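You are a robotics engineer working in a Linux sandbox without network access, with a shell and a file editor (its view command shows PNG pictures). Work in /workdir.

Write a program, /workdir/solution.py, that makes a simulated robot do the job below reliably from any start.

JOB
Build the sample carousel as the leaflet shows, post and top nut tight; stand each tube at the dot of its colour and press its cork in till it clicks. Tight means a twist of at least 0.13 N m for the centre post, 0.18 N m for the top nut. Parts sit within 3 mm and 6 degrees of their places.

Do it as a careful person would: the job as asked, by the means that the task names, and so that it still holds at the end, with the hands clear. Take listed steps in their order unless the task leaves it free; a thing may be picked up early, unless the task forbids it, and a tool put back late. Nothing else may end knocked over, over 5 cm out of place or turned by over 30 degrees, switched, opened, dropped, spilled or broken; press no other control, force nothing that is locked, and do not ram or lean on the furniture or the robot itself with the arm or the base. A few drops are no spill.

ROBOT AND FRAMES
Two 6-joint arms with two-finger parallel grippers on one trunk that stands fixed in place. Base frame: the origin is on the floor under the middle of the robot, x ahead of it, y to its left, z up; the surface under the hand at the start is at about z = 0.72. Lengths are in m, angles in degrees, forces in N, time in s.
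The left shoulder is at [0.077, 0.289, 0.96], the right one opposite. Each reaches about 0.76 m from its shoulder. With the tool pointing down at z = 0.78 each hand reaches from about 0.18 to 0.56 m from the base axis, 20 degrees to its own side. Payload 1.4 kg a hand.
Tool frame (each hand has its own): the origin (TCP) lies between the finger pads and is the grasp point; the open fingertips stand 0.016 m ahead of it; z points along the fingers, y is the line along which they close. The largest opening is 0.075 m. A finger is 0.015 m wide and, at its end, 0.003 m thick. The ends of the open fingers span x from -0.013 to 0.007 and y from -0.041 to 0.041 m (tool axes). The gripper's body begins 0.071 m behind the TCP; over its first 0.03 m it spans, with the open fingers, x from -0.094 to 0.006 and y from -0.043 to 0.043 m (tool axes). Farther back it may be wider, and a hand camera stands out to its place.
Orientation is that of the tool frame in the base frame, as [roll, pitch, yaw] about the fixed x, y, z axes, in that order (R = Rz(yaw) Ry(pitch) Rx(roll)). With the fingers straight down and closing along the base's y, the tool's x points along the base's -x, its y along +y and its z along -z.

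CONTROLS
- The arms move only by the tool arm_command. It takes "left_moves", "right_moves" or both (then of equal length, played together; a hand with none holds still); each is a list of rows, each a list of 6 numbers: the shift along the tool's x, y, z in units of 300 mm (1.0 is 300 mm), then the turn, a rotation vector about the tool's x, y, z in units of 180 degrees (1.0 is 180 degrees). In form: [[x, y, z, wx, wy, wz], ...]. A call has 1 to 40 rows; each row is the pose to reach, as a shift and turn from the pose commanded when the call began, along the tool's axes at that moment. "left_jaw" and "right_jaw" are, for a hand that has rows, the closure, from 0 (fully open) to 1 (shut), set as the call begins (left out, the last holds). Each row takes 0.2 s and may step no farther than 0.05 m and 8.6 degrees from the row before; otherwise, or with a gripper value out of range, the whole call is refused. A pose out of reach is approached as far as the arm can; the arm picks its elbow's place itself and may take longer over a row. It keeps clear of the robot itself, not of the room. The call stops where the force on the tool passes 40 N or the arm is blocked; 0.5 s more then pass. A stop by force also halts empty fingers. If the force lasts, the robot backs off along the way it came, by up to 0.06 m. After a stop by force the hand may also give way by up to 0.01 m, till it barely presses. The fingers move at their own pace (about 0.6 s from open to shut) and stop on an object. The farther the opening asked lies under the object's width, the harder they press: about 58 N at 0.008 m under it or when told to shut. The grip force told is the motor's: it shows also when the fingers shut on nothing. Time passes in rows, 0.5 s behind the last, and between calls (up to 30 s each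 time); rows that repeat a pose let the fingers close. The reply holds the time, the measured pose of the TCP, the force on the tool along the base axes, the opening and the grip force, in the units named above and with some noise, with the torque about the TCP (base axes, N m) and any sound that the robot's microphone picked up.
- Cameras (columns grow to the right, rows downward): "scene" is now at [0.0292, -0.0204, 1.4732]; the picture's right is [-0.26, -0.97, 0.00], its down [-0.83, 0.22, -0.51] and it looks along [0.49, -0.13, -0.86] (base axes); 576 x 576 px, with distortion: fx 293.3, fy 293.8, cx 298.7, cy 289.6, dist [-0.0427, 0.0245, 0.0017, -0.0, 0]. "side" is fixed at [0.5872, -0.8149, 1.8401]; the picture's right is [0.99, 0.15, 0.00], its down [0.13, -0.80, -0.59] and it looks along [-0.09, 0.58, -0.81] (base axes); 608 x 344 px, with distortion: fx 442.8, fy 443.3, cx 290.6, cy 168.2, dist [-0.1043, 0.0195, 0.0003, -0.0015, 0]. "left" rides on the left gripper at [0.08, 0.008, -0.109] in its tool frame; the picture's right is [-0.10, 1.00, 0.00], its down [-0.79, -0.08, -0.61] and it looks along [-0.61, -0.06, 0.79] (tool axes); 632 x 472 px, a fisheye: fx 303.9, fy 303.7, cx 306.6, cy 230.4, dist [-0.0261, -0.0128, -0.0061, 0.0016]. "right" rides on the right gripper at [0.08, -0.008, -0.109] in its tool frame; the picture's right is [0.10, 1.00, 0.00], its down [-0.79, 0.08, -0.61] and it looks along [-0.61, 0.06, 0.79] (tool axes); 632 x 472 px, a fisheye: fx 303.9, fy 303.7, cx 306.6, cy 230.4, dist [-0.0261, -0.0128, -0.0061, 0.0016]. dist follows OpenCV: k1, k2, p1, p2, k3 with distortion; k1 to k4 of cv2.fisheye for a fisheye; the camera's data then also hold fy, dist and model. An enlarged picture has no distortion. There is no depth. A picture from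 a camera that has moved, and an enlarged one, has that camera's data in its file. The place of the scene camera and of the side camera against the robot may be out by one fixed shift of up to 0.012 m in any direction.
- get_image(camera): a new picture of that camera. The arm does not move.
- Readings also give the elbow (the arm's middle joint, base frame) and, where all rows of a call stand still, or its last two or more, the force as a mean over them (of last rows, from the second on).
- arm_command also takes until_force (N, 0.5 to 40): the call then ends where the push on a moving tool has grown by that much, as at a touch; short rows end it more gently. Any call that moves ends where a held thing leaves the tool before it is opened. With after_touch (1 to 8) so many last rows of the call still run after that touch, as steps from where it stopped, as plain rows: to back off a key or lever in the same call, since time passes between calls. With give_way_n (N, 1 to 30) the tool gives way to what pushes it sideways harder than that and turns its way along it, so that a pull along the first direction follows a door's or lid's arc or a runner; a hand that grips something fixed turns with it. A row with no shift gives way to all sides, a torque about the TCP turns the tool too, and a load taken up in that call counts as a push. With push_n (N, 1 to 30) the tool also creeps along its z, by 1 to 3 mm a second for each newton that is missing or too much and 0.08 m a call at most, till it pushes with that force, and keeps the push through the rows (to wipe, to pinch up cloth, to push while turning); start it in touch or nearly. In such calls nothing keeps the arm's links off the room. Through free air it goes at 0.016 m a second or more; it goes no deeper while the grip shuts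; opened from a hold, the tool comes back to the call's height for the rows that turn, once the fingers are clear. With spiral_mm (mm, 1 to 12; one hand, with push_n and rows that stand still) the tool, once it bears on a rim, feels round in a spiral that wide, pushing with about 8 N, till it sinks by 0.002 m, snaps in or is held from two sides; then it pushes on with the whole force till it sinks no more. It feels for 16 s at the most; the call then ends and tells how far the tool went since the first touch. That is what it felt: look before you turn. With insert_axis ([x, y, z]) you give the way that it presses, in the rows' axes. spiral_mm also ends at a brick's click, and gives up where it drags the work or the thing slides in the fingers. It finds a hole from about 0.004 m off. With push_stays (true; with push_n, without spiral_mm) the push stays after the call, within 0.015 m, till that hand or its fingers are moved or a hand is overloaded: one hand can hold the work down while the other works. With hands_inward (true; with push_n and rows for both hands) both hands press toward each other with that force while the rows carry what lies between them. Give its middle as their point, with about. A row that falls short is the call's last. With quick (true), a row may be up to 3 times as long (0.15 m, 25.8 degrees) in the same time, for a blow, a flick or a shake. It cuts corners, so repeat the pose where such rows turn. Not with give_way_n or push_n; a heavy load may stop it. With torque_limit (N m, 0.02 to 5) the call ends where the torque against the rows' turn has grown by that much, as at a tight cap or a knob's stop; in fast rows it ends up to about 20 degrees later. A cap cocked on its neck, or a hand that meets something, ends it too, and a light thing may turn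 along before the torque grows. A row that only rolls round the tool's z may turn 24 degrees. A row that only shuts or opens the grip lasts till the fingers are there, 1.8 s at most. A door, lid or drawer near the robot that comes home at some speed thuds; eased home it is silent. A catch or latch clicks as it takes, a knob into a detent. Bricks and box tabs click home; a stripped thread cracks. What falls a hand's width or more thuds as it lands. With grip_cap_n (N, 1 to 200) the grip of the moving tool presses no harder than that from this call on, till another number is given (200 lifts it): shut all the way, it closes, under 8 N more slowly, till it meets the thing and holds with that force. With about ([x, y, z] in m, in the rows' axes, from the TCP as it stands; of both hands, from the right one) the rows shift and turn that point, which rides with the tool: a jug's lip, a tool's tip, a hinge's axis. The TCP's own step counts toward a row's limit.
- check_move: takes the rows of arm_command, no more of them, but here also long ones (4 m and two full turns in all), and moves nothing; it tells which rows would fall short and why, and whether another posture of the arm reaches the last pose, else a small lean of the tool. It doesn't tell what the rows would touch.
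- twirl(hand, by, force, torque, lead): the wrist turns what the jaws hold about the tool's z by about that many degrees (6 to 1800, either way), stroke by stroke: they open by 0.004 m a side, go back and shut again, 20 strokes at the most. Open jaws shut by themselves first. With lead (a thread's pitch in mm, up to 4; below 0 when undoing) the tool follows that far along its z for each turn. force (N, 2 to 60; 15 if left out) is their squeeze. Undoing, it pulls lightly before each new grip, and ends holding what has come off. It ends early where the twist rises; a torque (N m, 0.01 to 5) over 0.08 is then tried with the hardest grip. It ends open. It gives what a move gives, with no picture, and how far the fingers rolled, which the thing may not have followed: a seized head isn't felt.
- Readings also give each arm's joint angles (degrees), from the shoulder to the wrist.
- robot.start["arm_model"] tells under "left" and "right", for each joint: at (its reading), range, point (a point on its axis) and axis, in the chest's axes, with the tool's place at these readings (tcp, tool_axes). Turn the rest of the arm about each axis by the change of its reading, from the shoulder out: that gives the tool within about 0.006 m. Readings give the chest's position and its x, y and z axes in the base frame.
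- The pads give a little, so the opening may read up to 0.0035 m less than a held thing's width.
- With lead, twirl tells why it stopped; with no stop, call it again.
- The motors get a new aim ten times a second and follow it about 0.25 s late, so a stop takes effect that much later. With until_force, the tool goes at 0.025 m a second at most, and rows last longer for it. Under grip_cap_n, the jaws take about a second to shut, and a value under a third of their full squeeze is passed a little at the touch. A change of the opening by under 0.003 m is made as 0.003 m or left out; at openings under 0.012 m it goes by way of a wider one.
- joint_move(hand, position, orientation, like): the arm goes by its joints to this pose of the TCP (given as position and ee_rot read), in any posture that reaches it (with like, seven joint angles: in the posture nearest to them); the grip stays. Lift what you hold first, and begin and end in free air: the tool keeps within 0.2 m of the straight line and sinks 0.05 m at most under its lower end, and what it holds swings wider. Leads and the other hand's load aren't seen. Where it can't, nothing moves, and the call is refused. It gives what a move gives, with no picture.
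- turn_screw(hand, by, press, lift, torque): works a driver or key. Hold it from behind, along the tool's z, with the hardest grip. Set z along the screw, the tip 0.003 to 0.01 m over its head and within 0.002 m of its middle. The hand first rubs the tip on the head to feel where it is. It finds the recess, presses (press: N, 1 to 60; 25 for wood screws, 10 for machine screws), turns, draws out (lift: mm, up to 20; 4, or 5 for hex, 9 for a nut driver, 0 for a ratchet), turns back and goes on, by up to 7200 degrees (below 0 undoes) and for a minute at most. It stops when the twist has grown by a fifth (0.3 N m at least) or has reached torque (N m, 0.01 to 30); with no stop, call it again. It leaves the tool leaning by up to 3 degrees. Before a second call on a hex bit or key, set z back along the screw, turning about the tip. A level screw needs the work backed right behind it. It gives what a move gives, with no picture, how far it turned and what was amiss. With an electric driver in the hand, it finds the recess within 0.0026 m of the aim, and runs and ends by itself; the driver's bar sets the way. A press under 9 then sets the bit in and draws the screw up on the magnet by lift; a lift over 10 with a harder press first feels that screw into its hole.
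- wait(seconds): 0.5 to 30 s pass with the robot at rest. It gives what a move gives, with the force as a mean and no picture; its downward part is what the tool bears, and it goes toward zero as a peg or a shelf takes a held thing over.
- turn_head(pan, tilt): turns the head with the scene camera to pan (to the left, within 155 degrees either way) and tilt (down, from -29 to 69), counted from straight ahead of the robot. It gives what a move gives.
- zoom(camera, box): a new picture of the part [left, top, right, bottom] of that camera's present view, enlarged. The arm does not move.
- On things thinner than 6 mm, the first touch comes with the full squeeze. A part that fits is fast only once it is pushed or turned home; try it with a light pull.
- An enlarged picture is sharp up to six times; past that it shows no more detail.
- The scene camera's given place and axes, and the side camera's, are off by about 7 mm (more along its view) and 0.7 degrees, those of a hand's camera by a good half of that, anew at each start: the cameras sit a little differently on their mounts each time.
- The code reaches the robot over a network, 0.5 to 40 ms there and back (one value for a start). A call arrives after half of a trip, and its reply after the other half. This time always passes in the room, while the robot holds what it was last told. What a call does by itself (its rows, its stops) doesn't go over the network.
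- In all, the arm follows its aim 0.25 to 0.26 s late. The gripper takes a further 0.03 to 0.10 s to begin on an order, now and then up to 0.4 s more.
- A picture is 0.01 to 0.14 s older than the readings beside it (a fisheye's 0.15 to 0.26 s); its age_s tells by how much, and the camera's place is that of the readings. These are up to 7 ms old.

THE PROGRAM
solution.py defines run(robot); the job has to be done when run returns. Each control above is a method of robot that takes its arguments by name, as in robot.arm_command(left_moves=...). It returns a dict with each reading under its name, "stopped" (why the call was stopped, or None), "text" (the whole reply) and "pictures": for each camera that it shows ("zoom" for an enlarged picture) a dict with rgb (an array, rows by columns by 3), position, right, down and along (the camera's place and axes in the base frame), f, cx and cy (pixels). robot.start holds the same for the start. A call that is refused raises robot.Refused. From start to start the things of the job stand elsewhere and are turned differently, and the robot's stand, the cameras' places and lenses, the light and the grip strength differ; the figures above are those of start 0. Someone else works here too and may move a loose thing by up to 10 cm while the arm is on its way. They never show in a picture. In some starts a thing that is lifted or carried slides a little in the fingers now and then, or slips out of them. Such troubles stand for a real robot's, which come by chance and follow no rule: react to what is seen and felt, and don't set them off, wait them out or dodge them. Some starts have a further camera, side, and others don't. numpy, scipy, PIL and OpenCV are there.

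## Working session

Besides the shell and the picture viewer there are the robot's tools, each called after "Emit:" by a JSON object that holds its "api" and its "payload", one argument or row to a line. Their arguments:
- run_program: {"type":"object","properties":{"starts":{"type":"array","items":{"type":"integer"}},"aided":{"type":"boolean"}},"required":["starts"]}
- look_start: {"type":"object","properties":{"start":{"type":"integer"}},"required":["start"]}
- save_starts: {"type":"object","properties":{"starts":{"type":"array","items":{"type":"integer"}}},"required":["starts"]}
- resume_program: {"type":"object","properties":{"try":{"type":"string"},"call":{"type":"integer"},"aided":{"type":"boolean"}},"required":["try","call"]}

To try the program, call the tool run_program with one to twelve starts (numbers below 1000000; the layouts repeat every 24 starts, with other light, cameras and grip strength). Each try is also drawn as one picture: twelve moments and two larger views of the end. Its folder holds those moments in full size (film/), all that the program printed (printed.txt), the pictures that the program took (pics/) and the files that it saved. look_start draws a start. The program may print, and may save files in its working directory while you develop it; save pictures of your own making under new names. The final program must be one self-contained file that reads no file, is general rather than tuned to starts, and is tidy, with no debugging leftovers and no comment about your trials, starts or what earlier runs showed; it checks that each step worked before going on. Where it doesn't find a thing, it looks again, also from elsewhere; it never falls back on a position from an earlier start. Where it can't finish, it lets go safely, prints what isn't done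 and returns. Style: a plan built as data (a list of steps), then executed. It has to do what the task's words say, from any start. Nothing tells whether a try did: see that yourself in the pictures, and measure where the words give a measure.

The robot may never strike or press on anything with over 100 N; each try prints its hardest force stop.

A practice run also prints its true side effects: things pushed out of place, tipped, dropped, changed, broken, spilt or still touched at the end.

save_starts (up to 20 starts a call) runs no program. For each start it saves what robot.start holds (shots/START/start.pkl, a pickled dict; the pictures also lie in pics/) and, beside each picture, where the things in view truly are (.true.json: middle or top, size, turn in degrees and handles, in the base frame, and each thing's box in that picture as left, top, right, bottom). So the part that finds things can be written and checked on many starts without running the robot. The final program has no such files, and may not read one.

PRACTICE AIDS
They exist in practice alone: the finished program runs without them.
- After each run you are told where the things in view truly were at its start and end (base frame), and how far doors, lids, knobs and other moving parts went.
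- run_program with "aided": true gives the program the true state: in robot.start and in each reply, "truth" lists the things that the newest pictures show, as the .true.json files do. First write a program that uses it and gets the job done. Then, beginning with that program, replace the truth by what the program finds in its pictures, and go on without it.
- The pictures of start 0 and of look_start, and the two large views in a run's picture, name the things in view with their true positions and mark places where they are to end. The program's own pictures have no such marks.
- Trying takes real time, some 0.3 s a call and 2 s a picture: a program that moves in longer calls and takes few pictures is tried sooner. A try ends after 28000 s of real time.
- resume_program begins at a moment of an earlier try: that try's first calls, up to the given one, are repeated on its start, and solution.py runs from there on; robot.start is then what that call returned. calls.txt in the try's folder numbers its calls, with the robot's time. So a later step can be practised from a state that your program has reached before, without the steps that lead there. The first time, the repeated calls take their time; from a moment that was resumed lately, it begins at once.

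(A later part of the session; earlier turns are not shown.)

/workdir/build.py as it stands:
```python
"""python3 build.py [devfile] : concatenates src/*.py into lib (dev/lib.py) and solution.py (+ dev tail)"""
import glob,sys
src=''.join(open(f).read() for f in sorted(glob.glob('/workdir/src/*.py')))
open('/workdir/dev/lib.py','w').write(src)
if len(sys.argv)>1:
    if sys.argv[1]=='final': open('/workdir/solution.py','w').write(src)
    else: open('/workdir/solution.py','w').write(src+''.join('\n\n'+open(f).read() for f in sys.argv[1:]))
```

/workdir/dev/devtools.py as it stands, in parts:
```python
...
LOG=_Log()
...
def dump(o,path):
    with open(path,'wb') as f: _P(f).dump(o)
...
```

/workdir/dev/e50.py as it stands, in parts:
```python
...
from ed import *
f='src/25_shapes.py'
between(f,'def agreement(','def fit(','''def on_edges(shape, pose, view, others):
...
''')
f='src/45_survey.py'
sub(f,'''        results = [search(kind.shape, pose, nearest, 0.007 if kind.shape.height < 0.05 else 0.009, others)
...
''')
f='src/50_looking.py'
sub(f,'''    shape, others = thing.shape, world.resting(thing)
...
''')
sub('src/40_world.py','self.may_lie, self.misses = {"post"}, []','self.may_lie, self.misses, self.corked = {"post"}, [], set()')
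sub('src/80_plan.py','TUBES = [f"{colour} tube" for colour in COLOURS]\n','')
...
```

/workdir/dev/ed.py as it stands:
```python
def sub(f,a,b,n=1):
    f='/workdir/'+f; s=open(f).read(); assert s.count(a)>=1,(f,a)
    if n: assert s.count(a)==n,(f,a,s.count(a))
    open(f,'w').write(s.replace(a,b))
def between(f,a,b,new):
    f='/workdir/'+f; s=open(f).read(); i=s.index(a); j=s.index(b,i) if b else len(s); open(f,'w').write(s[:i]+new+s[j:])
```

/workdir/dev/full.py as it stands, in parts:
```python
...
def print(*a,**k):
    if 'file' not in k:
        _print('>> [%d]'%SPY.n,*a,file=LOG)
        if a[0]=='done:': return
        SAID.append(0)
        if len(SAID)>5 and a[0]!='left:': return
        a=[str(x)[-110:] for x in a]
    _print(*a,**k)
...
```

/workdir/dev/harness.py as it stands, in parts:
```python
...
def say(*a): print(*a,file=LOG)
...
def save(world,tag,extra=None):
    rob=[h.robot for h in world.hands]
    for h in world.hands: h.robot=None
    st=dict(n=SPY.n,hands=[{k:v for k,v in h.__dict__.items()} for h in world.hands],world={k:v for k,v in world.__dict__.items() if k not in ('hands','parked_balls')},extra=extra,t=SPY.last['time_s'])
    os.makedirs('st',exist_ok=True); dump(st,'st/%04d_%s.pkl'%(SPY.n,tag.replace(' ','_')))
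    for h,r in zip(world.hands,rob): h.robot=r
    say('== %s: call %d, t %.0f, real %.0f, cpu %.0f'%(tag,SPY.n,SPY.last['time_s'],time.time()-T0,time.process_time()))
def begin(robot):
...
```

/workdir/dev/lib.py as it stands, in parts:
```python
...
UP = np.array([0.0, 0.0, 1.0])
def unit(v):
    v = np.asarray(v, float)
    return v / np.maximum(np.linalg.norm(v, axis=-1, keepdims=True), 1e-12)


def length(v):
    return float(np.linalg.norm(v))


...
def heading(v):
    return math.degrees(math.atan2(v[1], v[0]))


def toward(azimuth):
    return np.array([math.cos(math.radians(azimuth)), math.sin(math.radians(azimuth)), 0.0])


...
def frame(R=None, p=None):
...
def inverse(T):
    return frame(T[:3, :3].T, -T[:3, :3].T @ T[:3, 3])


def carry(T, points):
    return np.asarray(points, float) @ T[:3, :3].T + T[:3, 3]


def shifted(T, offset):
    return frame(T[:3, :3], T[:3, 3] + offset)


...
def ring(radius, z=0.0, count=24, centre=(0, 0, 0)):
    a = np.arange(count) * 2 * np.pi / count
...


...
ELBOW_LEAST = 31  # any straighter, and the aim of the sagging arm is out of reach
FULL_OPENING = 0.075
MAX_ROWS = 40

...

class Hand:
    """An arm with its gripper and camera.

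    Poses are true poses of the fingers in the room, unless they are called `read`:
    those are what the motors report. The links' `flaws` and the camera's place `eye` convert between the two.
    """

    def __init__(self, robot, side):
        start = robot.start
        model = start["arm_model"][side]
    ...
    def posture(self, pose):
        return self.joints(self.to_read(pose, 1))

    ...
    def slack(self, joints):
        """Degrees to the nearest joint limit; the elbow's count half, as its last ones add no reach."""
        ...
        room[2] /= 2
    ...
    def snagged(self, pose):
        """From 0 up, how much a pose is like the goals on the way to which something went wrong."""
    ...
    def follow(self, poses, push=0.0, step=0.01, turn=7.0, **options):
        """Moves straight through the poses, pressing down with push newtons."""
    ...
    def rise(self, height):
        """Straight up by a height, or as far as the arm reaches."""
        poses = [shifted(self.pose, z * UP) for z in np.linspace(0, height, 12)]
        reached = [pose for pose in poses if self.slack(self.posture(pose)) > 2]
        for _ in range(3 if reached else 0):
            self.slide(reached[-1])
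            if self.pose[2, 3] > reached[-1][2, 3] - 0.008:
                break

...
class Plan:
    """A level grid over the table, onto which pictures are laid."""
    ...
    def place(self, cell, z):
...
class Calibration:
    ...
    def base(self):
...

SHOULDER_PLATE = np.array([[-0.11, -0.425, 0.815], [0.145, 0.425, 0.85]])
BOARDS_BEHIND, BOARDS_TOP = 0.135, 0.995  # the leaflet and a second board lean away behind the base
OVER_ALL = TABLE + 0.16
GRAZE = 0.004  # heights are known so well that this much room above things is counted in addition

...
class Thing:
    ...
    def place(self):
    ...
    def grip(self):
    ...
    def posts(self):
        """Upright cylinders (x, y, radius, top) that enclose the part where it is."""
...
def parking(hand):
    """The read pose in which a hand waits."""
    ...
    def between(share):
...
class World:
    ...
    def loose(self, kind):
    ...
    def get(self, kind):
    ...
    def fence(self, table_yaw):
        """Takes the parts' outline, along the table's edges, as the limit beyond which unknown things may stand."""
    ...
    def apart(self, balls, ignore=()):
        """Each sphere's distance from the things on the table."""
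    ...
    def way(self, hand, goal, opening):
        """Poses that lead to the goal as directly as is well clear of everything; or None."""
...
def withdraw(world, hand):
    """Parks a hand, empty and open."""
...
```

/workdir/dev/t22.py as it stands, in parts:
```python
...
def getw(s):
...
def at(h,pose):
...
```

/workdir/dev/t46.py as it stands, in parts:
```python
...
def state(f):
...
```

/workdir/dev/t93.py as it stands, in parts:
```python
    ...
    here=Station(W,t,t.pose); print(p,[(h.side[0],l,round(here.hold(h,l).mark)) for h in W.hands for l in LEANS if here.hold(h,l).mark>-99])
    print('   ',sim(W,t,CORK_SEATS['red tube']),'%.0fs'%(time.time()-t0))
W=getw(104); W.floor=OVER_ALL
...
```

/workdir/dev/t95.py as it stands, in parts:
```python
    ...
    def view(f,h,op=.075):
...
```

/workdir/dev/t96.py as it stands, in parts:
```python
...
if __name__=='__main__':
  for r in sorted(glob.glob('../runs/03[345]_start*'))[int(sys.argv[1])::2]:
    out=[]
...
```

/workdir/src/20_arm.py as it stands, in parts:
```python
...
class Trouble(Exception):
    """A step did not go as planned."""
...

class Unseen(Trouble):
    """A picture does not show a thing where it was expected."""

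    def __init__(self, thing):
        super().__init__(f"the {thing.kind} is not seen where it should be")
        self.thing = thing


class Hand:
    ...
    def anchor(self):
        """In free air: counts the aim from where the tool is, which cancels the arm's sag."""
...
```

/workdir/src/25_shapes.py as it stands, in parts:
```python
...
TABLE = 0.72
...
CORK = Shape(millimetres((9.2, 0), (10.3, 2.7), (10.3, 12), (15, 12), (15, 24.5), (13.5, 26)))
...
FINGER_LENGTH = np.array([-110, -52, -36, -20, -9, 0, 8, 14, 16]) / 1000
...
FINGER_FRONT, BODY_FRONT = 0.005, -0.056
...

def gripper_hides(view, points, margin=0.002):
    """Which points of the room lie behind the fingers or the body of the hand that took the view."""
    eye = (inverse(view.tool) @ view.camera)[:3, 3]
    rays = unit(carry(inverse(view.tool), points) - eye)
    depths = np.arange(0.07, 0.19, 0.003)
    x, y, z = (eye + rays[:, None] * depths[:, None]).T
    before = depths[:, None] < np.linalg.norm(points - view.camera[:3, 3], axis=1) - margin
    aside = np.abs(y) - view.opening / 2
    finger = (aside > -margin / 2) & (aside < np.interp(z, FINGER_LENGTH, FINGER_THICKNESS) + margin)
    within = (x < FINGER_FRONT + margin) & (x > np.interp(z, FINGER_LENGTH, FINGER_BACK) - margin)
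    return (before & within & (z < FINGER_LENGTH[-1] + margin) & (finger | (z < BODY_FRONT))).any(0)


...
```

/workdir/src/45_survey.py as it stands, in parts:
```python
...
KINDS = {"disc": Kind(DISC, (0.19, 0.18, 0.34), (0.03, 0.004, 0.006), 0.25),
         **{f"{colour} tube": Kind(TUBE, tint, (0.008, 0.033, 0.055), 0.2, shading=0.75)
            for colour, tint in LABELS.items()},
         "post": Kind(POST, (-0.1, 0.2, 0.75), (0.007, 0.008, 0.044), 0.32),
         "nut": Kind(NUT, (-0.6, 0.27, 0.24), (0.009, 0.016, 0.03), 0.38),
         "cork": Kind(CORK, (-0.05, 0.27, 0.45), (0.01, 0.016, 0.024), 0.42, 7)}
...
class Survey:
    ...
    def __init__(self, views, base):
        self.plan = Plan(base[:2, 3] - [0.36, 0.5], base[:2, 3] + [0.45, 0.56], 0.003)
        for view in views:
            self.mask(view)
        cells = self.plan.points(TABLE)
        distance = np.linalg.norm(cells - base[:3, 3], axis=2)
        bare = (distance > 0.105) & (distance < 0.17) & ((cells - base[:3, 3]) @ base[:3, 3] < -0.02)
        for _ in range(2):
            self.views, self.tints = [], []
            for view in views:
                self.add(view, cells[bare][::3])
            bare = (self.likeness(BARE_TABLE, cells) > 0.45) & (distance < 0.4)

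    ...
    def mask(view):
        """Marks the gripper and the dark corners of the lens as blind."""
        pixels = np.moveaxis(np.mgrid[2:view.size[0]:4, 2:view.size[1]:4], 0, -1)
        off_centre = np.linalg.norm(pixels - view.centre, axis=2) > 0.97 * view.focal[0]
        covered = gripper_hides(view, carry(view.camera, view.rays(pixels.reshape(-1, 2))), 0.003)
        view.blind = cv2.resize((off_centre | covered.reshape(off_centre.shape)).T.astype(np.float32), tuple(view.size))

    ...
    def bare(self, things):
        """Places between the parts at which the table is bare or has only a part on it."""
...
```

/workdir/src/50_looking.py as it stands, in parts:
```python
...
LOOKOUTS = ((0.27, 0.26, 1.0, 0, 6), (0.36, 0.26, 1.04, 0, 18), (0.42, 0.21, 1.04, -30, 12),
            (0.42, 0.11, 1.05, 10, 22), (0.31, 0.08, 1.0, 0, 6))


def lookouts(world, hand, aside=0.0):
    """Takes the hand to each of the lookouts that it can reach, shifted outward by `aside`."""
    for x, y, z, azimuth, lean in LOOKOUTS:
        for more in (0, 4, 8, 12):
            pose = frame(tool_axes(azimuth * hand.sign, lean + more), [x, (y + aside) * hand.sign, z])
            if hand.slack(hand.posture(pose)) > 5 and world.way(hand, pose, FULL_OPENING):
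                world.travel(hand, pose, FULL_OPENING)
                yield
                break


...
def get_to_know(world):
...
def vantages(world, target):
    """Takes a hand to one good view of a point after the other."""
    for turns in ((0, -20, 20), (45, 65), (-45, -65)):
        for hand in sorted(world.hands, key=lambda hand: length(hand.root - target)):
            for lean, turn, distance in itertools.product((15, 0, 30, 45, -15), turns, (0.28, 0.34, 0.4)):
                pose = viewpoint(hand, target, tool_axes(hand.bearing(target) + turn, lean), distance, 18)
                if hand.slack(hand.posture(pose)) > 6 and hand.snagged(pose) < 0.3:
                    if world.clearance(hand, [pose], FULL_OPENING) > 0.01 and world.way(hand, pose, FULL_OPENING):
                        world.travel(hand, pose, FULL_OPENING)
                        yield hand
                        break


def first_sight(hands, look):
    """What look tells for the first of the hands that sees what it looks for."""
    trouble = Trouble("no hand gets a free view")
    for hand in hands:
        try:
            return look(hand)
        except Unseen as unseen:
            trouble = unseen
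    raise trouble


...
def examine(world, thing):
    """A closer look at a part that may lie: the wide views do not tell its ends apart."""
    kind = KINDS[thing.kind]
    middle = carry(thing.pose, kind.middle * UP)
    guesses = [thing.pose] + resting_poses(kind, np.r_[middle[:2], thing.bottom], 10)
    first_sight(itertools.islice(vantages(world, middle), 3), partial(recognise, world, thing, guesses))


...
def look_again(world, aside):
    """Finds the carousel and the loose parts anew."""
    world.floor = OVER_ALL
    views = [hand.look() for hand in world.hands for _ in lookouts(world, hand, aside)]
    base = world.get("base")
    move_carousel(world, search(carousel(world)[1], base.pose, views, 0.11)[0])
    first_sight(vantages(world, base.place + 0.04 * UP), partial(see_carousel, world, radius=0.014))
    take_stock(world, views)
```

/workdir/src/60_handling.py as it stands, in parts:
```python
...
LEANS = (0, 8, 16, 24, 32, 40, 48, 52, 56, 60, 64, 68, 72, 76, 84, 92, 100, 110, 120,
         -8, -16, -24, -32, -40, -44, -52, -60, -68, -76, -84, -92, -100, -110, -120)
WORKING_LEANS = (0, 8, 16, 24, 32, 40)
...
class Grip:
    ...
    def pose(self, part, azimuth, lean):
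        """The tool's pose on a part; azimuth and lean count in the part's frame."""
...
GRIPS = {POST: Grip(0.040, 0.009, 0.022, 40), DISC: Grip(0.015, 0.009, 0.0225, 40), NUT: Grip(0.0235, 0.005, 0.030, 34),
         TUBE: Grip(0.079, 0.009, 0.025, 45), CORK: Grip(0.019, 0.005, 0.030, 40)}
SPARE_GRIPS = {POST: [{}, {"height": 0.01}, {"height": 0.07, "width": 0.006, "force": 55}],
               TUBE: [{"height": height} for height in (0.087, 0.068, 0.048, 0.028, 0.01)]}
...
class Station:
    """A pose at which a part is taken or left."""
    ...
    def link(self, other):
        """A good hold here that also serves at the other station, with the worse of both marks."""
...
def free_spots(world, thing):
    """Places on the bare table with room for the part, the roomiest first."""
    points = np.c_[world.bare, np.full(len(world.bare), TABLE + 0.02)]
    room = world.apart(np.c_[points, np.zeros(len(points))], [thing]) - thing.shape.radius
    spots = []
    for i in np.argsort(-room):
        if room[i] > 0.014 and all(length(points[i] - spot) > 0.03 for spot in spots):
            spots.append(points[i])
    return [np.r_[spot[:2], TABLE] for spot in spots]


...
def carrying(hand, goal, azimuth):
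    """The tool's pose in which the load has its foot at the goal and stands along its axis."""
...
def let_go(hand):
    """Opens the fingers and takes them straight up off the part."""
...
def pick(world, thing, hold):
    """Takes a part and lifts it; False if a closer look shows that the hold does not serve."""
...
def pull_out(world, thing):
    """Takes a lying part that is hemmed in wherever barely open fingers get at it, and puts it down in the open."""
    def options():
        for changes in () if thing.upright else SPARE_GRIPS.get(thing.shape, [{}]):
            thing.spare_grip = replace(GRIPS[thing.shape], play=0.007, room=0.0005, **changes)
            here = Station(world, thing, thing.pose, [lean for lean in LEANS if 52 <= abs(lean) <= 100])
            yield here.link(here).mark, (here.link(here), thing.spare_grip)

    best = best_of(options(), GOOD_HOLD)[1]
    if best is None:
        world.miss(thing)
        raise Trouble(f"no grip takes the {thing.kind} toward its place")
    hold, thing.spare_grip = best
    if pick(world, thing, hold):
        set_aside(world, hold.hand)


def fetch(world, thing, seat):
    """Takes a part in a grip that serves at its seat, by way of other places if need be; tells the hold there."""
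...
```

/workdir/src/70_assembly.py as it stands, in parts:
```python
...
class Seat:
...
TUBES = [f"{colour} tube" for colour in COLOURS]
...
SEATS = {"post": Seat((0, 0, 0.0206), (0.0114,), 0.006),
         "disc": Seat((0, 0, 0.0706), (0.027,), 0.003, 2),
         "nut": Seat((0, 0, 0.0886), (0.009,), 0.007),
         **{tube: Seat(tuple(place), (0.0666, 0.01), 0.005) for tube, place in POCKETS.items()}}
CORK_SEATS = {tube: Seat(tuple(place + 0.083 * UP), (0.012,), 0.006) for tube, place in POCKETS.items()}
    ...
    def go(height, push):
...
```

View /tmp/m1.png

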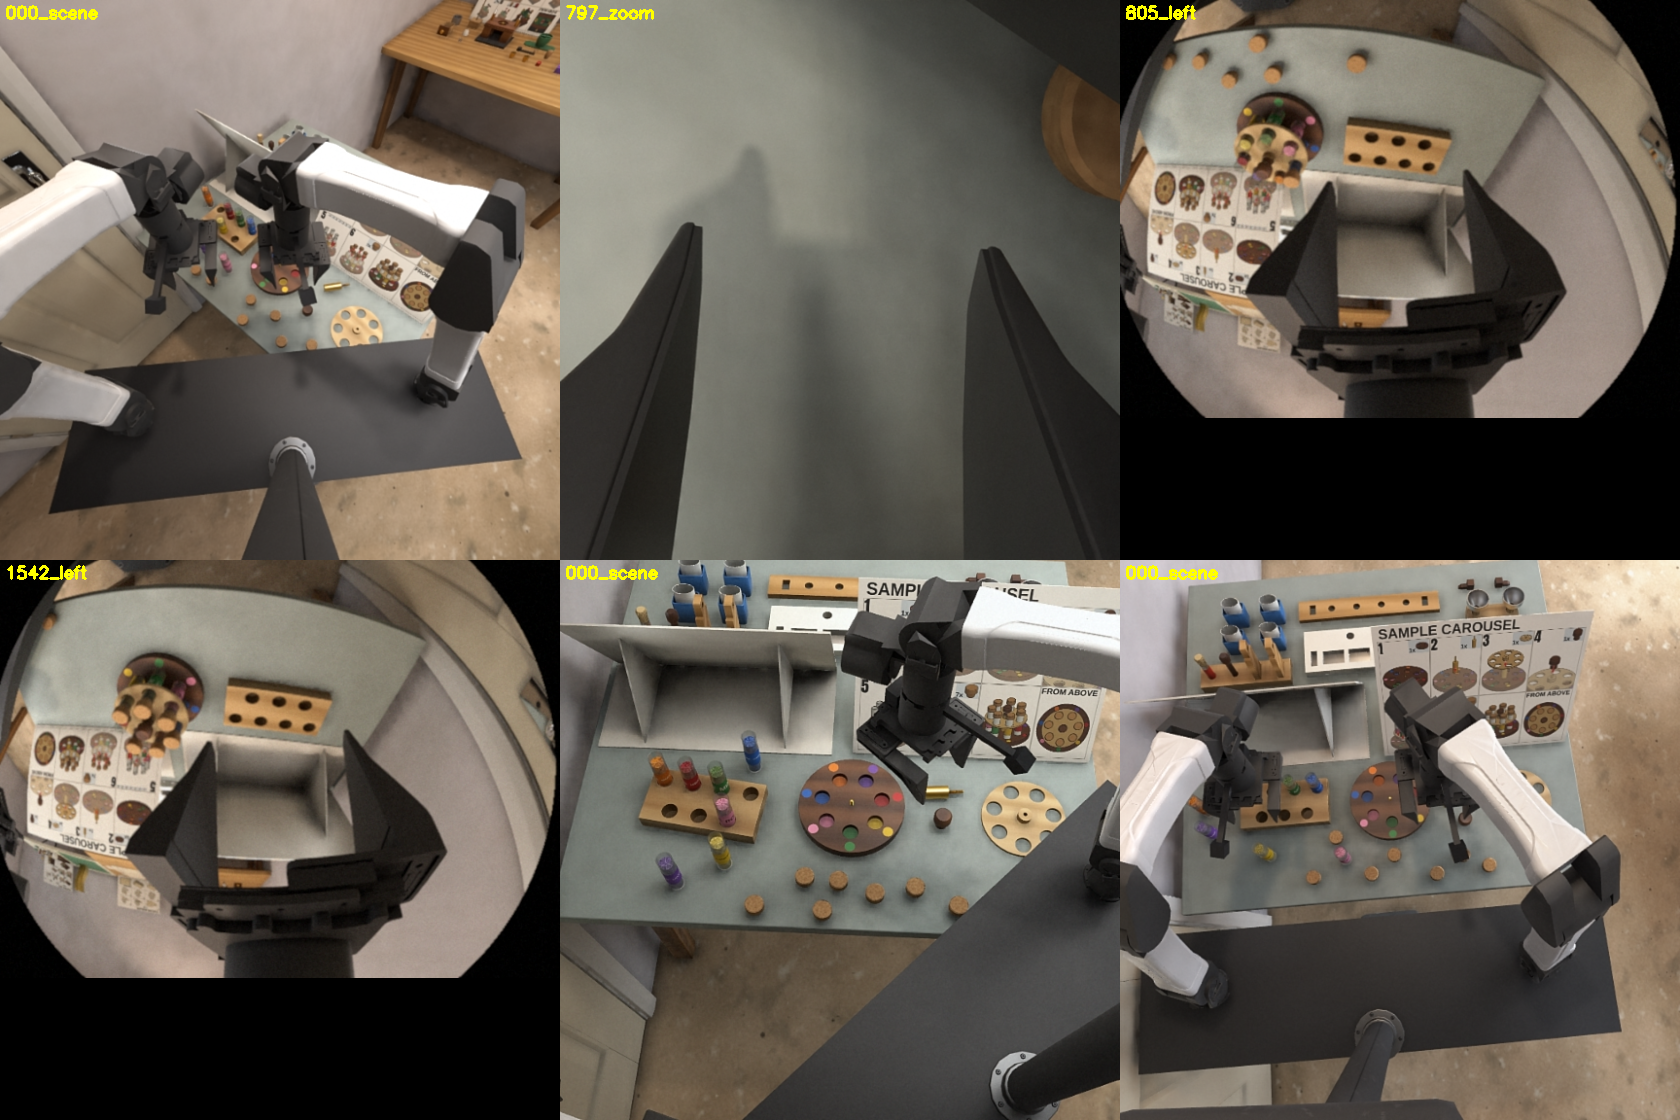

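```bash
cd /workdir && grep -n "UP)" src/60_handling.py src/70_assembly.py src/80_plan.py src/20_arm.py | grep -n shifted | cut -c1-170; grep -n "rise(" src/*.py | cut -c1-150
```

```text
1:src/60_handling.py:55:    poses = [pose, shifted(pose, max(lift, thing.headroom) * UP)]
3:src/60_handling.py:152:    view = hand.look(np.r_[shape.hull(load_pose(hand), 0.006), shape.hull(shifted(load_pose(hand), -0.015 * UP))])
5:src/60_handling.py:174:    hand.follow([shifted(pose, (hand.pose[2, 3] - pose[2, 3] - 0.008) * UP), shifted(pose, 0.006 * UP)])
6:src/60_handling.py:197:        return world.apart(hand.load.balls(shifted(load_pose(hand), height * UP))).min()
7:src/60_handling.py:213:    world.travel(hold.hand, shifted(pose, thing.headroom * UP), thing.grip.opening)
8:src/60_handling.py:245:    world.travel(hand, shifted(carrying(hand, goal, azimuth), 0.03 * UP))
9:src/60_handling.py:249:    hand.slide(shifted(pose, 0.01 * UP))
10:src/60_handling.py:252:    hand.follow([shifted(pose, (hand.pose[2, 3] - pose[2, 3]) * UP)], 1)
11:src/60_handling.py:267:        if world.way(hand, shifted(carrying(hand, pose, hold.azimuth), 0.03 * UP), hand.opening):
13:src/70_assembly.py:53:    pose, share = sight(thing.shape, [shifted(guess, z * UP) for z in heights], view, 0.003, lambda _: doubt, others)
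14:src/70_assembly.py:100:    thing.pose = shifted(seat.pose(world), seat.rest / 2 * UP)
15:src/70_assembly.py:116:        world.travel(hand, shifted(carrying(hand, seat.pose(world), azimuth), seat.lift * UP))
16:src/70_assembly.py:122:        hand.slide(shifted(carrying(hand, goal, azimuth), (seat.lift - 0.012) * UP), 0.005)
17:src/70_assembly.py:134:        hand.follow([shifted(carrying(hand, goal, azimuth), seat.lift * UP)])
19:src/70_assembly.py:232:        world.travel(hand, shifted(arc[0], thing.place + thing.headroom * UP), thing.grip.opening)
20:src/20_arm.py:193:        poses = [shifted(self.pose, z * UP) for z in np.linspace(0, height, 12)]
src/20_arm.py:191:    def rise(self, height):
src/60_handling.py:191:    hand.rise(thing.headroom)
src/60_handling.py:201:        hand.rise(next((height for height in np.arange(least, 0.1, 0.01) if room(height - 0.012) > 0.003), 0.1))
src/70_assembly.py:242:        hand.rise(thing.headroom)
src/80_plan.py:74:    hand.rise(max(0.0, OVER_ALL - hand.pose[2, 3]))
```

```bash
cd /workdir && cat > /tmp/e3.py <<'E'
import sys; sys.path.insert(0,'/workdir/dev')
from ed import *
sub('src/40_world.py','SHOULDER_PLATE = np.array([[-0.11, -0.425, 0.815], [0.145, 0.425, 0.85]])\n','')
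sub('src/20_arm.py','''FULL_OPENING = 0.075
''','''SHOULDER_PLATE = np.array([[-0.11, -0.425, 0.815], [0.145, 0.425, 0.85]])
CLEAR_OF_PLATE = 0.18
FULL_OPENING = 0.075
''')
sub('src/20_arm.py','''class Hand:
''','''def raised(pose, height):
    """A tool pose so much higher. Near the shoulder plate it also backs away from that, in the fingers' plane."""
    back = unit(np.cross(pose[:3, 1], UP))
    return shifted(pose, height * UP + np.sign(back[0]) * back * np.clip(2 * (CLEAR_OF_PLATE - pose[0, 3]), 0, height))


class Hand:
''')
sub('src/20_arm.py','''        """Straight up by a height, or as far as the arm reaches."""
        poses = [shifted(self.pose, z * UP) for z''','''        """Up by a height, or as far as the arm reaches."""
        poses = [raised(self.pose, z) for z''')
sub('src/60_handling.py','poses = [pose, shifted(pose, max(lift, thing.headroom) * UP)]','poses = [pose, raised(pose, max(lift, thing.headroom))]')
sub('src/60_handling.py','hand.follow([shifted(pose, (hand.pose[2, 3] - pose[2, 3] - 0.008) * UP), shifted(pose, 0.006 * UP)])','hand.follow([raised(pose, hand.pose[2, 3] - pose[2, 3] - 0.008), raised(pose, 0.006)])')
sub('src/60_handling.py','world.travel(hold.hand, shifted(pose, thing.headroom * UP), thing.grip.opening)','world.travel(hold.hand, raised(pose, thing.headroom), thing.grip.opening)')
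sub('src/60_handling.py','''    points = np.c_[world.bare, np.full(len(world.bare), TABLE + 0.02)]
''','''    points = np.c_[world.bare, np.full(len(world.bare), TABLE + 0.02)][world.bare[:, 0] > CLEAR_OF_PLATE]
''')
between('src/60_handling.py','''    """Takes a lying part that is hemmed in''','''            yield here.link(here).mark, (here''','''    """Takes a part that is hemmed in wherever barely open fingers get at it, and puts it down in the open."""
    def options():
        by_the_top = [{"height": min(GRIPS[thing.shape].height + 0.002, thing.shape.height - 0.003), "ahead": 0.012}]
        for changes in by_the_top if thing.upright else SPARE_GRIPS.get(thing.shape, [{}]):
            thing.spare_grip = replace(GRIPS[thing.shape], play=0.007, room=0.0005, **changes)
            here = Station(world, thing, thing.pose, [lean for lean in LEANS if thing.upright or 52 <= abs(lean) <= 100])
''')
sub('src/60_handling.py','-40, -44, -52,','-40, -44, -48, -52,')
sub('src/25_shapes.py','''def gripper_hides(view, points, margin=0.002):
    """Which points of the room lie behind the fingers or the body of the hand that took the view."""
''','''def plate_hides(eye, points):
    """Which points of the room the shoulder plate hides from eye."""
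    ends = np.sort((SHOULDER_PLATE[:, None] - eye) / (np.subtract(points, eye) + 1e-12), axis=0)
    return ends[0].max(1).clip(0) < ends[1].min(1).clip(None, 1)


def robot_hides(view, points, margin=0.002):
    """Which points of the room lie behind the shoulder plate, or the fingers or body of the hand that took the view."""
''')
sub('src/25_shapes.py','''    return (before & within & (z < FINGER_LENGTH[-1] + margin) & (finger | (z < BODY_FRONT))).any(0)
''','''    gripper = before & within & (z < FINGER_LENGTH[-1] + margin) & (finger | (z < BODY_FRONT))
    return gripper.any(0) | plate_hides(view.camera[:3, 3], points)
''')
for f in ('25_shapes','45_survey','50_looking'): sub('src/%s.py'%f,'gripper_hides','robot_hides')
sub('src/45_survey.py','Marks the gripper and the dark','Marks the robot and the dark')
sub('src/45_survey.py','Plan(base[:2, 3] - [0.36, 0.5], base','Plan((0.09, base[1, 3] - 0.5), base')
sub('src/50_looking.py','''            (0.42, 0.11, 1.05, 10, 22), (0.31, 0.08, 1.0, 0, 6))
''','''            (0.42, 0.11, 1.05, 10, 22), (0.31, 0.08, 1.0, 0, 6))
UNDER_THE_PLATE = ((0.28, 0.04, 0.96, -90, 0), (0.28, 0.17, 0.96, -90, 0), (0.28, 0.3, 0.96, -90, 0))
''')
sub('src/50_looking.py','def lookouts(world, hand, aside=0.0):','def lookouts(world, hand, places=LOOKOUTS, aside=0.0):')
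sub('src/50_looking.py','for x, y, z, azimuth, lean in LOOKOUTS:','for x, y, z, azimuth, lean in places:')
sub('src/50_looking.py','lookouts(world, hand, aside)]','lookouts(world, hand, LOOKOUTS + UNDER_THE_PLATE, aside)]')
sub('src/50_looking.py','''itertools.product((15, 0, 30, 45, -15), turns''','''itertools.product((15, 0, 30, 45, -15, -30), turns''')
sub('src/50_looking.py','''                if hand.slack(hand.posture(pose)) > 6 and hand.snagged(pose) < 0.3:
''','''                hidden = plate_hides(carry(pose, hand.eye[:3, 3]), ring(0.02, 0, 4, target)).any()
                if not hidden and hand.slack(hand.posture(pose)) > 6 and hand.snagged(pose) < 0.3:
''')
E
python3 /tmp/e3.py && python3 build.py && cat > dev/t101.py <<'E'
from t23 import *
import lib
W=getw(104); W.things=[t for t in W.things if t.kind=='base']; W.clutter=np.zeros((0,4)); W.extent=W.extent+.05
W.boards=(W.boards[0],W.boards[1]); print(heading(W.boards[0]))
for h in W.hands: at(h,parking(h))
def travel(h,pose,op=None): travel.last=(h,pose)
W.travel=travel
for name in sys.argv[1:]:
  t=Thing(name,KINDS[name].shape,np.eye(4)); W.things[1:]=[t]
  for x in (.115,.125,.135,.145,.155,.165,.175):
    out=[]
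    for y in (0,-.05,-.1,-.17,-.24,-.3,-.36):
        t.pose=frame(p=[x,y,TABLE]); t.spare_grip=None; here=Station(W,t,t.pose); h=here.link(here); s=''
        if not h.hand:
            got=[]; lib.pick=lambda W,t,hold:got.append(hold)
            try: pull_out(W,t); h=got[0]; s='p'
            except Trouble: pass
        v=next(vantages(W,t.middle),None)
        w=h.hand and W.way(h.hand,raised(t.grip.pose(t.pose,h.azimuth,h.lean),t.headroom),t.grip.opening)
        out.append('%11s'%(('%s%s%d:%d'%(s,h.hand.side[0],h.lean,h.mark)+('' if w else 'W') if h.hand else '-')+('' if v else 'V')))
    print(name[:4],x,*out,flush=True)
E
cd dev; (timeout 550 python3 t101.py cork > /tmp/a.txt 2>&1 &  timeout 550 python3 t101.py disc > /tmp/b.txt 2>&1; wait); cat /tmp/a.txt /tmp/b.txt
```

```text
-45.0
cork 0.115     pl-44:5     pr-44:5     pr-44:5     pr-44:6     pr-44:6           -          -V
cork 0.125     pr-40:8     pr-44:8     pr-40:9     pr-40:9     pr-40:9           -          -V
cork 0.135    pr-40:10    pr-40:10    pr-40:11    pr-40:11    pr-40:11     pr-44:5          -V
cork 0.145    pr-40:12    pr-40:13    pr-40:13    pr-40:13    pr-40:13     pr-40:6          -V
cork 0.155      r-40:8      r-40:8      r-40:8      r-40:9      r-40:9     pr-44:8          -V
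cork 0.165     l-40:10     r-40:11     r-40:11     r-40:12     r-40:12     r-40:12          -V
cork 0.175     l-40:11     r-40:11     r-40:11     r-40:12     r-40:12     r-40:12          -V
-45.0
disc 0.115           -           -           -           -           -          -V          -V
disc 0.125     pr-40:4     pr-40:4     pr-40:4     pr-40:4     pr-40:5          -V          -V
disc 0.135     pr-40:4     pr-40:4     pr-40:5     pr-40:5     pr-40:5    pr-44:5V          -V
disc 0.145     pr-40:7     pr-40:7     pr-40:7     pr-40:7     pr-40:8    pr-40:6V          -V
disc 0.155      r-40:8      r-40:9      r-40:9      r-40:9     r-40:10      r-40:7          -V
disc 0.165     l-40:10     r-40:10     r-40:10     r-40:11     r-40:11     r-40:11          -V
disc 0.175     l-40:10     r-32:10     r-32:11     r-32:11     r-32:11     r-32:11          -V
```

```bash
cd /workdir && cat > /tmp/e4.py <<'E'
import sys; sys.path.insert(0,'/workdir/dev')
from ed import *
sub('src/20_arm.py','''class Unseen(Trouble):''','''class NoView(Trouble):
    """No hand can get a free view of a place."""


class Unseen(Trouble):''')
sub('src/50_looking.py','trouble = Trouble("no hand gets a free view")','trouble = NoView("no hand gets a free view")')
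sub('src/50_looking.py','''    first_sight(itertools.islice(vantages(world, middle), 3), partial''','''    with suppress(NoView):
        first_sight(itertools.islice(vantages(world, middle), 3), partial''')
E
python3 /tmp/e4.py; cat dev/common.py | head -40; cat > dev/plate.py <<'E'
def stow(W,t,xy):
    """test set-up: the robot itself puts a part under the plate"""
    t.spare_grip=replace(GRIPS[t.shape],play=.007,room=.0005,ahead=.012,height=min(GRIPS[t.shape].height+.002,t.shape.height-.003))
    goal=frame(p=[*xy,TABLE]); W.extent=W.extent+.03
    here,there=Station(W,t,t.pose,(-40,-44)),Station(W,t,goal,(-40,-44)); hold=here.link(there); say('stow',t.kind,t.place,hold.lean,hold.mark)
    assert pick(W,t,hold); h=hold.hand; az=there.hold(h,hold.lean).azimuth; P=carrying(h,goal,az)
    W.travel(h,raised(P,.03)); h.anchor(); h.follow([raised(P,.01),shifted(P,.003*UP)],0,.005); h.follow([P],3,.004); h.follow([P],0)
    t.pose=goal; let_go(h); t.spare_grip=None; W.extent=W.extent-.03
def run(robot):
    W,todo=begin(robot)
    try:
        if todo is None:
            get_to_know(W); save(W,'known',[])
        if not todo:
            c=min(W.loose('cork'),key=lambda t:t.place[0]); d=W.get('disc')
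            stow(W,d,(.14,d.place[1]+.03)); stow(W,c,(.135,-.06 if d.place[1]<-.195 else 0.))
            for t in (c,d): t.examined=False
            for h in W.hands: withdraw(W,h)
            save(W,'stowed',['x'])
        W.may_lie|={'cork','disc'}; look_again(W,0); save(W,'seen',['x'])
        for t in (min(W.loose('cork'),key=lambda t:t.place[0]),W.get('disc')):
            fetch(W,t,CORK_SEATS['red tube'] if t.shape is CORK else SEATS['disc'])
            for h in W.hands: withdraw(W,h)
        print('left:','ok')
    except Exception:
        traceback.print_exc(file=LOG); print('left:','crash',traceback.format_exc())
E
python3 build.py dev/harness.py dev/common.py dev/plate.py
```

```text
_follow=Hand.follow
def follow(self,poses,push=0.0,*a,**k):
    _follow(self,poses,push,*a,**k)
    if VERBOSE: say('  [%d] push %g miss %s turn %s Fz %.1f Tz %.2f w %.1f'%(SPY.n,push,((self.pose-poses[-1])[:3,3]*1e3).round(1),(rotvec(self.pose[:3,:3]@poses[-1][:3,:3].T)*57.3).round(1),self.force[2],self.torque[2],self.opening*1e3))
Hand.follow=follow; VERBOSE=True
def rel(W,pose): 
    r=inverse(W.get('base').pose)@pose; return '%s tilt %s yaw %.1f'%((r[:3,3]*1e3).round(1),(r[:2,2]*57.3).round(1),wrap(heading(r[:3,0]),360/7))
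```

Emit:
{"api": "run_program", "payload": {
  "starts": [148,125]
}}

```text
start 148: the program ran to its end; ended at 104 s after 85 calls; force stops 0; side effects: none; picture: runs/038_start148/film.png
truly, at the start (base frame, m): carousel base middle [0.45, -0.01, 0.736], turned -135.0 degrees; tube disc middle [0.234, -0.207, 0.729], turned -141.0 degrees; mint tube middle [0.617, 0.104, 0.771], turned -135.0 degrees; chamomile tube middle [0.595, 0.161, 0.771], turned -135.0 degrees; hibiscus tube middle [0.653, 0.139, 0.771], turned -135.0 degrees; lavender tube middle [0.527, 0.215, 0.767], turned 174.0 degrees; marigold tube middle [0.738, 0.217, 0.767], turned -74.0 degrees; cornflower tube middle [0.582, 0.069, 0.771], turned -135.0 degrees; rose tube middle [0.462, 0.149, 0.767], turned 42.0 degrees; centre post middle [0.371, -0.174, 0.731], turned -86.0 degrees; top nut middle [0.299, -0.076, 0.737], turned -161.0 degrees; cork middle [0.462, 0.246, 0.733], turned 79.0 degrees; cork middle [0.424, 0.197, 0.733], turned 61.0 degrees; cork middle [0.348, 0.081, 0.733], turned -93.0 degrees; cork middle [0.29, 0.106, 0.733], turned 165.0 degrees; cork middle [0.293, 0.015, 0.733], turned 113.0 degrees
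truly, at the end (base frame, m): carousel base middle [0.45, -0.01, 0.736], turned -135.0 degrees; tube disc middle [0.234, -0.207, 0.729], turned -141.0 degrees; mint tube middle [0.617, 0.104, 0.771], turned -135.0 degrees; chamomile tube middle [0.595, 0.161, 0.771], turned -135.0 degrees; hibiscus tube middle [0.653, 0.139, 0.771], turned -135.0 degrees; lavender tube middle [0.527, 0.215, 0.767], turned 174.0 degrees; marigold tube middle [0.738, 0.217, 0.767], turned -74.0 degrees; cornflower tube middle [0.582, 0.069, 0.771], turned -135.0 degrees; rose tube middle [0.462, 0.149, 0.767], turned 42.0 degrees; centre post middle [0.371, -0.174, 0.731], turned -86.0 degrees; top nut middle [0.299, -0.076, 0.737], turned -161.0 degrees; cork middle [0.462, 0.246, 0.733], turned 79.0 degrees; cork middle [0.424, 0.197, 0.733], turned 61.0 degrees; cork middle [0.348, 0.081, 0.733], turned -93.0 degrees; cork middle [0.29, 0.106, 0.733], turned 165.0 degrees; cork middle [0.293, 0.015, 0.733], turned 113.0 degrees
left: crash Traceback (most recent call last):
  File "solution.py", line 2396, in run
    stow(W,d,(.14,d.place[1]+.03)); stow(W,c,(.135,-.06 if d.place[1]<-.195 else 0.))
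    ~~~~^^^^^^^^^^^^^^^^^^^^^^^^^^
  File "solution.py", line 2386, in stow
    assert pick(W,t,hold); h=hold.hand; az=there.hold(h,hold.lean).azimuth; P=carrying(h,goal,az)
           ~~~~^^^^^^^^^^
  File "solution.py", line 1843, in pick
    hover(world, thing, hold)
    ~~~~~^^^^^^^^^^^^^^^^^^^^
  File "solution.py", line 1825, in hover
    world.travel(hold.hand, raised(pose, thing.headroom), thing.grip.opening)
    ~~~~~~~~~~~~^^^^^^^^^^^^^^^^^^^^^^^^^^^^^^^^^^^^^^^^^^^^^^^^^^^^^^^^^^^^^
  File "solution.py", line 1175, in travel
    self.move(hand, goal, opening)
    ~~~~~~~~~^^^^^^^^^^^^^^^^^^^^^
  File "solution.py", line 1156, in move
    hand.goal = goal
    ^^^^^^^^^
AttributeError: 'NoneType' object has no attribute 'goal' and no __dict__ for setting new attributes

start 125: the program ran to its end; ended at 110 s after 86 calls; force stops 0; side effects: none; picture: runs/038_start125/film.png
truly, at the start (base frame, m): carousel base middle [0.442, -0.159, 0.736], turned -135.0 degrees; tube disc middle [0.232, -0.363, 0.729], turned -140.0 degrees; mint tube middle [0.608, -0.014, 0.771], turned -143.0 degrees; chamomile tube middle [0.508, 0.063, 0.767], turned -178.0 degrees; hibiscus tube middle [0.648, 0.017, 0.771], turned -143.0 degrees; lavender tube middle [0.533, 0.142, 0.767], turned 51.0 degrees; marigold tube middle [0.688, 0.047, 0.771], turned -143.0 degrees; cornflower tube middle [0.62, -0.091, 0.767], turned -133.0 degrees; rose tube middle [0.554, 0.016, 0.771], turned -143.0 degrees; centre post middle [0.359, -0.292, 0.731], turned -130.0 degrees; top nut middle [0.32, -0.253, 0.737], turned -69.0 degrees; cork middle [0.412, 0.076, 0.733], turned -51.0 degrees; cork middle [0.395, -0.014, 0.733], turned -74.0 degrees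; cork middle [0.334, 0.003, 0.733], turned -37.0 degrees; cork middle [0.354, -0.049, 0.733], turned -125.0 degrees; cork middle [0.299, -0.077, 0.733], turned -162.0 degrees
truly, at the end (base frame, m): carousel base middle [0.442, -0.159, 0.736], turned -135.0 degrees; tube disc middle [0.232, -0.363, 0.729], turned -140.0 degrees; mint tube middle [0.608, -0.014, 0.771], turned -143.0 degrees; chamomile tube middle [0.508, 0.063, 0.767], turned -178.0 degrees; hibiscus tube middle [0.648, 0.017, 0.771], turned -143.0 degrees; lavender tube middle [0.533, 0.142, 0.767], turned 51.0 degrees; marigold tube middle [0.688, 0.047, 0.771], turned -143.0 degrees; cornflower tube middle [0.62, -0.091, 0.767], turned -133.0 degrees; rose tube middle [0.554, 0.016, 0.771], turned -143.0 degrees; centre post middle [0.359, -0.292, 0.731], turned -130.0 degrees; top nut middle [0.32, -0.253, 0.737], turned -69.0 degrees; cork middle [0.412, 0.076, 0.733], turned -51.0 degrees; cork middle [0.395, -0.014, 0.733], turned -74.0 degrees; cork middle [0.334, 0.003, 0.733], turned -37.0 degrees; cork middle [0.354, -0.049, 0.733], turned -125.0 degrees; cork middle [0.299, -0.077, 0.733], turned -162.0 degrees
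left: crash Traceback (most recent call last):
  File "solution.py", line 2396, in run
    stow(W,d,(.14,d.place[1]+.03)); stow(W,c,(.135,-.06 if d.place[1]<-.195 else 0.))
    ~~~~^^^^^^^^^^^^^^^^^^^^^^^^^^
  File "solution.py", line 2386, in stow
    assert pick(W,t,hold); h=hold.hand; az=there.hold(h,hold.lean).azimuth; P=carrying(h,goal,az)
           ~~~~^^^^^^^^^^
  File "solution.py", line 1843, in pick
    hover(world, thing, hold)
    ~~~~~^^^^^^^^^^^^^^^^^^^^
  File "solution.py", line 1825, in hover
    world.travel(hold.hand, raised(pose, thing.headroom), thing.grip.opening)
    ~~~~~~~~~~~~^^^^^^^^^^^^^^^^^^^^^^^^^^^^^^^^^^^^^^^^^^^^^^^^^^^^^^^^^^^^^
  File "solution.py", line 1175, in travel
    self.move(hand, goal, opening)
    ~~~~~~~~~^^^^^^^^^^^^^^^^^^^^^
  File "solution.py", line 1156, in move
    hand.goal = goal
    ^^^^^^^^^
AttributeError: 'NoneType' object has no attribute 'goal' and no __dict__ for setting new attributes
```

```bash
cd /workdir && ls runs/038_start148/st runs/038_start125/st; sed -n 1,25p dev/t46.py; grep found runs/038_start1*/dev.log
```

```text
runs/038_start125/st:
0086_known.pkl

runs/038_start148/st:
0085_known.pkl
from t23 import *
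def state(f):
    st=load(f); hands=[]
    for d in st['hands']:
        h=object.__new__(Hand); h.__dict__.update(d); hands.append(h)
    W=World(hands); W.__dict__.update(st['world'])
    for t in W.things: t.shape=BASE if t.kind=='base' else KINDS[t.kind].shape
    return W
if __name__=='__main__':
  for f in sys.argv[1:]:
    W=state(f); print(f[-30:],'base',W.get('base').place.round(3),W.boards)
    for h in W.hands:
        if gap(h.read,parking(h))[0]>.03:
            print(' ',h.side,'pose',h.pose[:3,3].round(3),'read',h.read[:3,3],'J',np.delete(h.reply[h.side+'_joint angles'],2),'F',h.reply[h.side+'_force'],h.reply[h.side+'_torque'],'goal',h.goal[:3,3].round(3),h.posture(h.goal).round(1))
            print('   now',fmt(parts(W,h,h.pose,h.opening,(),True)),'\n   goal',fmt(parts(W,h,h.goal,h.opening,(),True)))
            L=h.links(h.posture(h.pose),h.flaws); b=W.get('base').place; A=about(UP,-heading(W.boards[0]))
            print('   rel. base: elbow, wrist, side, motor',[(A@(p-b)+[0,0,.72]).round(3) for p in (L[2][:3,3],L[3][:3,3],L[4][:3,3],carry(L[4],.07*UP))])
```

```bash
cd /workdir && python3 build.py && cat > dev/t102.py <<'E'
"""planner (with pull_out) under random displacements, on real surveyed worlds; only those that end near the plate"""
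from t46 import *
import glob,lib
k=sys.argv[1]; rng=np.random.default_rng(1); n=0; near=0; t00=time.time()
runs=sorted(glob.glob('../runs/03[345]_start*'))
while time.time()-t00<float(sys.argv[2]):
    r=runs[rng.integers(len(runs))]; fs=sorted(glob.glob(r+'/st/*'+('slide' if k=='disc' else 'press')+'*'))
    if not fs: continue
    f=fs[rng.integers(len(fs))] if k=='cork' else fs[0]
    W=state(f); b=W.get('base').place; back=np.r_[W.boards[0],0]; side=np.cross(UP,back)
    for h in W.hands: h.reply=dict(h.reply); h.load=None; h.snags=[]; at(h,parking(h))
    cs=W.loose(k)
    if not cs: continue
    t=max(cs,key=lambda c:length(c.place-b)); P0=t.pose
    for _ in range(200):
        d=rng.uniform(.05,.1)*toward(rng.uniform(0,360)); t.pose=shifted(P0,d)
        ps=np.array(t.posts()); dep=(ps[:,:2]-b[:2])@back[:2]; lat=(ps[:,:2]-b[:2])@side[:2]
        B=np.c_[ps[:,:2],np.full(len(ps),TABLE+.003),ps[:,2]]
        if W.apart(B,[t]).min()>.006 and (dep+ps[:,2]).max()<.10 and (dep-ps[:,2]).min()>-.2 and lat.min()>-.40 and lat.max()<.45: break
    else: continue
    n+=1
    if t.place[0]>.19: continue
    near+=1; W.fence(0); where='%s %s at %s'%(k,f[8:25],(t.place[:2]*1e3).round()); P1=t.pose; seat=SEATS[k] if k!='cork' else CORK_SEATS[[u for u in TUBES if u not in W.corked][0]]
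    res=sim(W,t,seat)
    if 'FAIL' in res:
        def pick(W,t,hold):
            global res
            h=hold.hand; P=t.grip.pose(t.pose,hold.azimuth,hold.lean); res+=' pull %s%d:%d'%(h.side[0],hold.lean,hold.mark)+go(W,h,raised(P,t.headroom),t.grip.opening); h.load,h.load_pose=t,inverse(P)@t.pose; at(h,raised(P,.04)); h.reply[h.side+'_width']=t.grip.width; return True
        def put(W,h,pose,az):
            global res
            t.pose=pose; at(h,shifted(carrying(h,pose,az),.04*UP)); h.load=None; t.spare_grip=None; res=res.replace('FAIL','')+' to %s '%(pose[:2,3]*1e3).round()+sim(W,t,seat)
        lib.pick,lib.put_down,lib.lift_clear=pick,put,lambda *a:None
        try: pull_out(W,t)
        except Trouble as e: res+=' '+str(e)[:12]
    bad=any(x in res for x in ('FAIL','NOWAY','LOOP'))
    if bad: dump((f,k,cs.index(t),P1),'stress/p_%s_%d.pkl'%(k,n))
    print('BAD' if bad else 'ok ',n,where,res,flush=True)
print(n,'tried',near,'near')
E
cd dev; (timeout 550 python3 t102.py cork 200 > /tmp/a.txt 2>&1 &  timeout 550 python3 t102.py disc 200 > /tmp/b.txt 2>&1; wait); for f in /tmp/a.txt /tmp/b.txt; do grep -c "^ok" $f; grep -E "BAD|pull|tried|Error" $f | cut -c1-150 | tail -32; done
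```

```text
29
BAD 156 cork 034_start129/st/0 at [171. 419.] l-32:10>NOWAYl16:14
BAD 208 cork 035_start143/st/0 at [ 144. -225.] NOWAYr-40:10>r16:14
ok  1129 cork 034_start129/st/1 at [176. 279.]  pull l-32:15 to [193.  11.] r-24:15>l32:13
BAD 1204 cork 033_start119/st/0 at [ 135. -245.] NOWAYNOWAYr-40:9>r16:14
BAD 1303 cork 034_start129/st/1 at [173. 174.] FAIL no grip take
BAD 1637 cork 035_start143/st/0 at [ 145. -206.] NOWAYr-40:10>r16:14
BAD 1732 cork 034_start129/st/0 at [186. 137.] FAIL no grip take
1894 tried 35 near
36
ok  3 disc 033_start113/st/0 at [ 149. -356.]  pull r-40:7 to [ 234. -328.] r0:12
BAD 20 disc 034_start125/st/0 at [ 147. -342.] FAIL pull r-40:8 there is no 
BAD 47 disc 034_start125/st/0 at [ 164. -391.] FAIL pull r-40:13 there is no 
BAD 54 disc 034_start125/st/0 at [ 153. -361.] FAIL pull r-40:11 there is no 
BAD 221 disc 034_start125/st/0 at [ 153. -341.] FAIL pull r-40:12 there is no 
BAD 230 disc 034_start125/st/0 at [ 150. -416.] FAIL pull r-40:10 there is no 
BAD 254 disc 034_start125/st/0 at [ 160. -370.] FAIL pull r-40:13 there is no 
ok  276 disc 034_start124/st/0 at [ 147. -193.]  pull r-40:9 to [ 230. -178.] r-8:16>r8:12
279 tried 42 near
```

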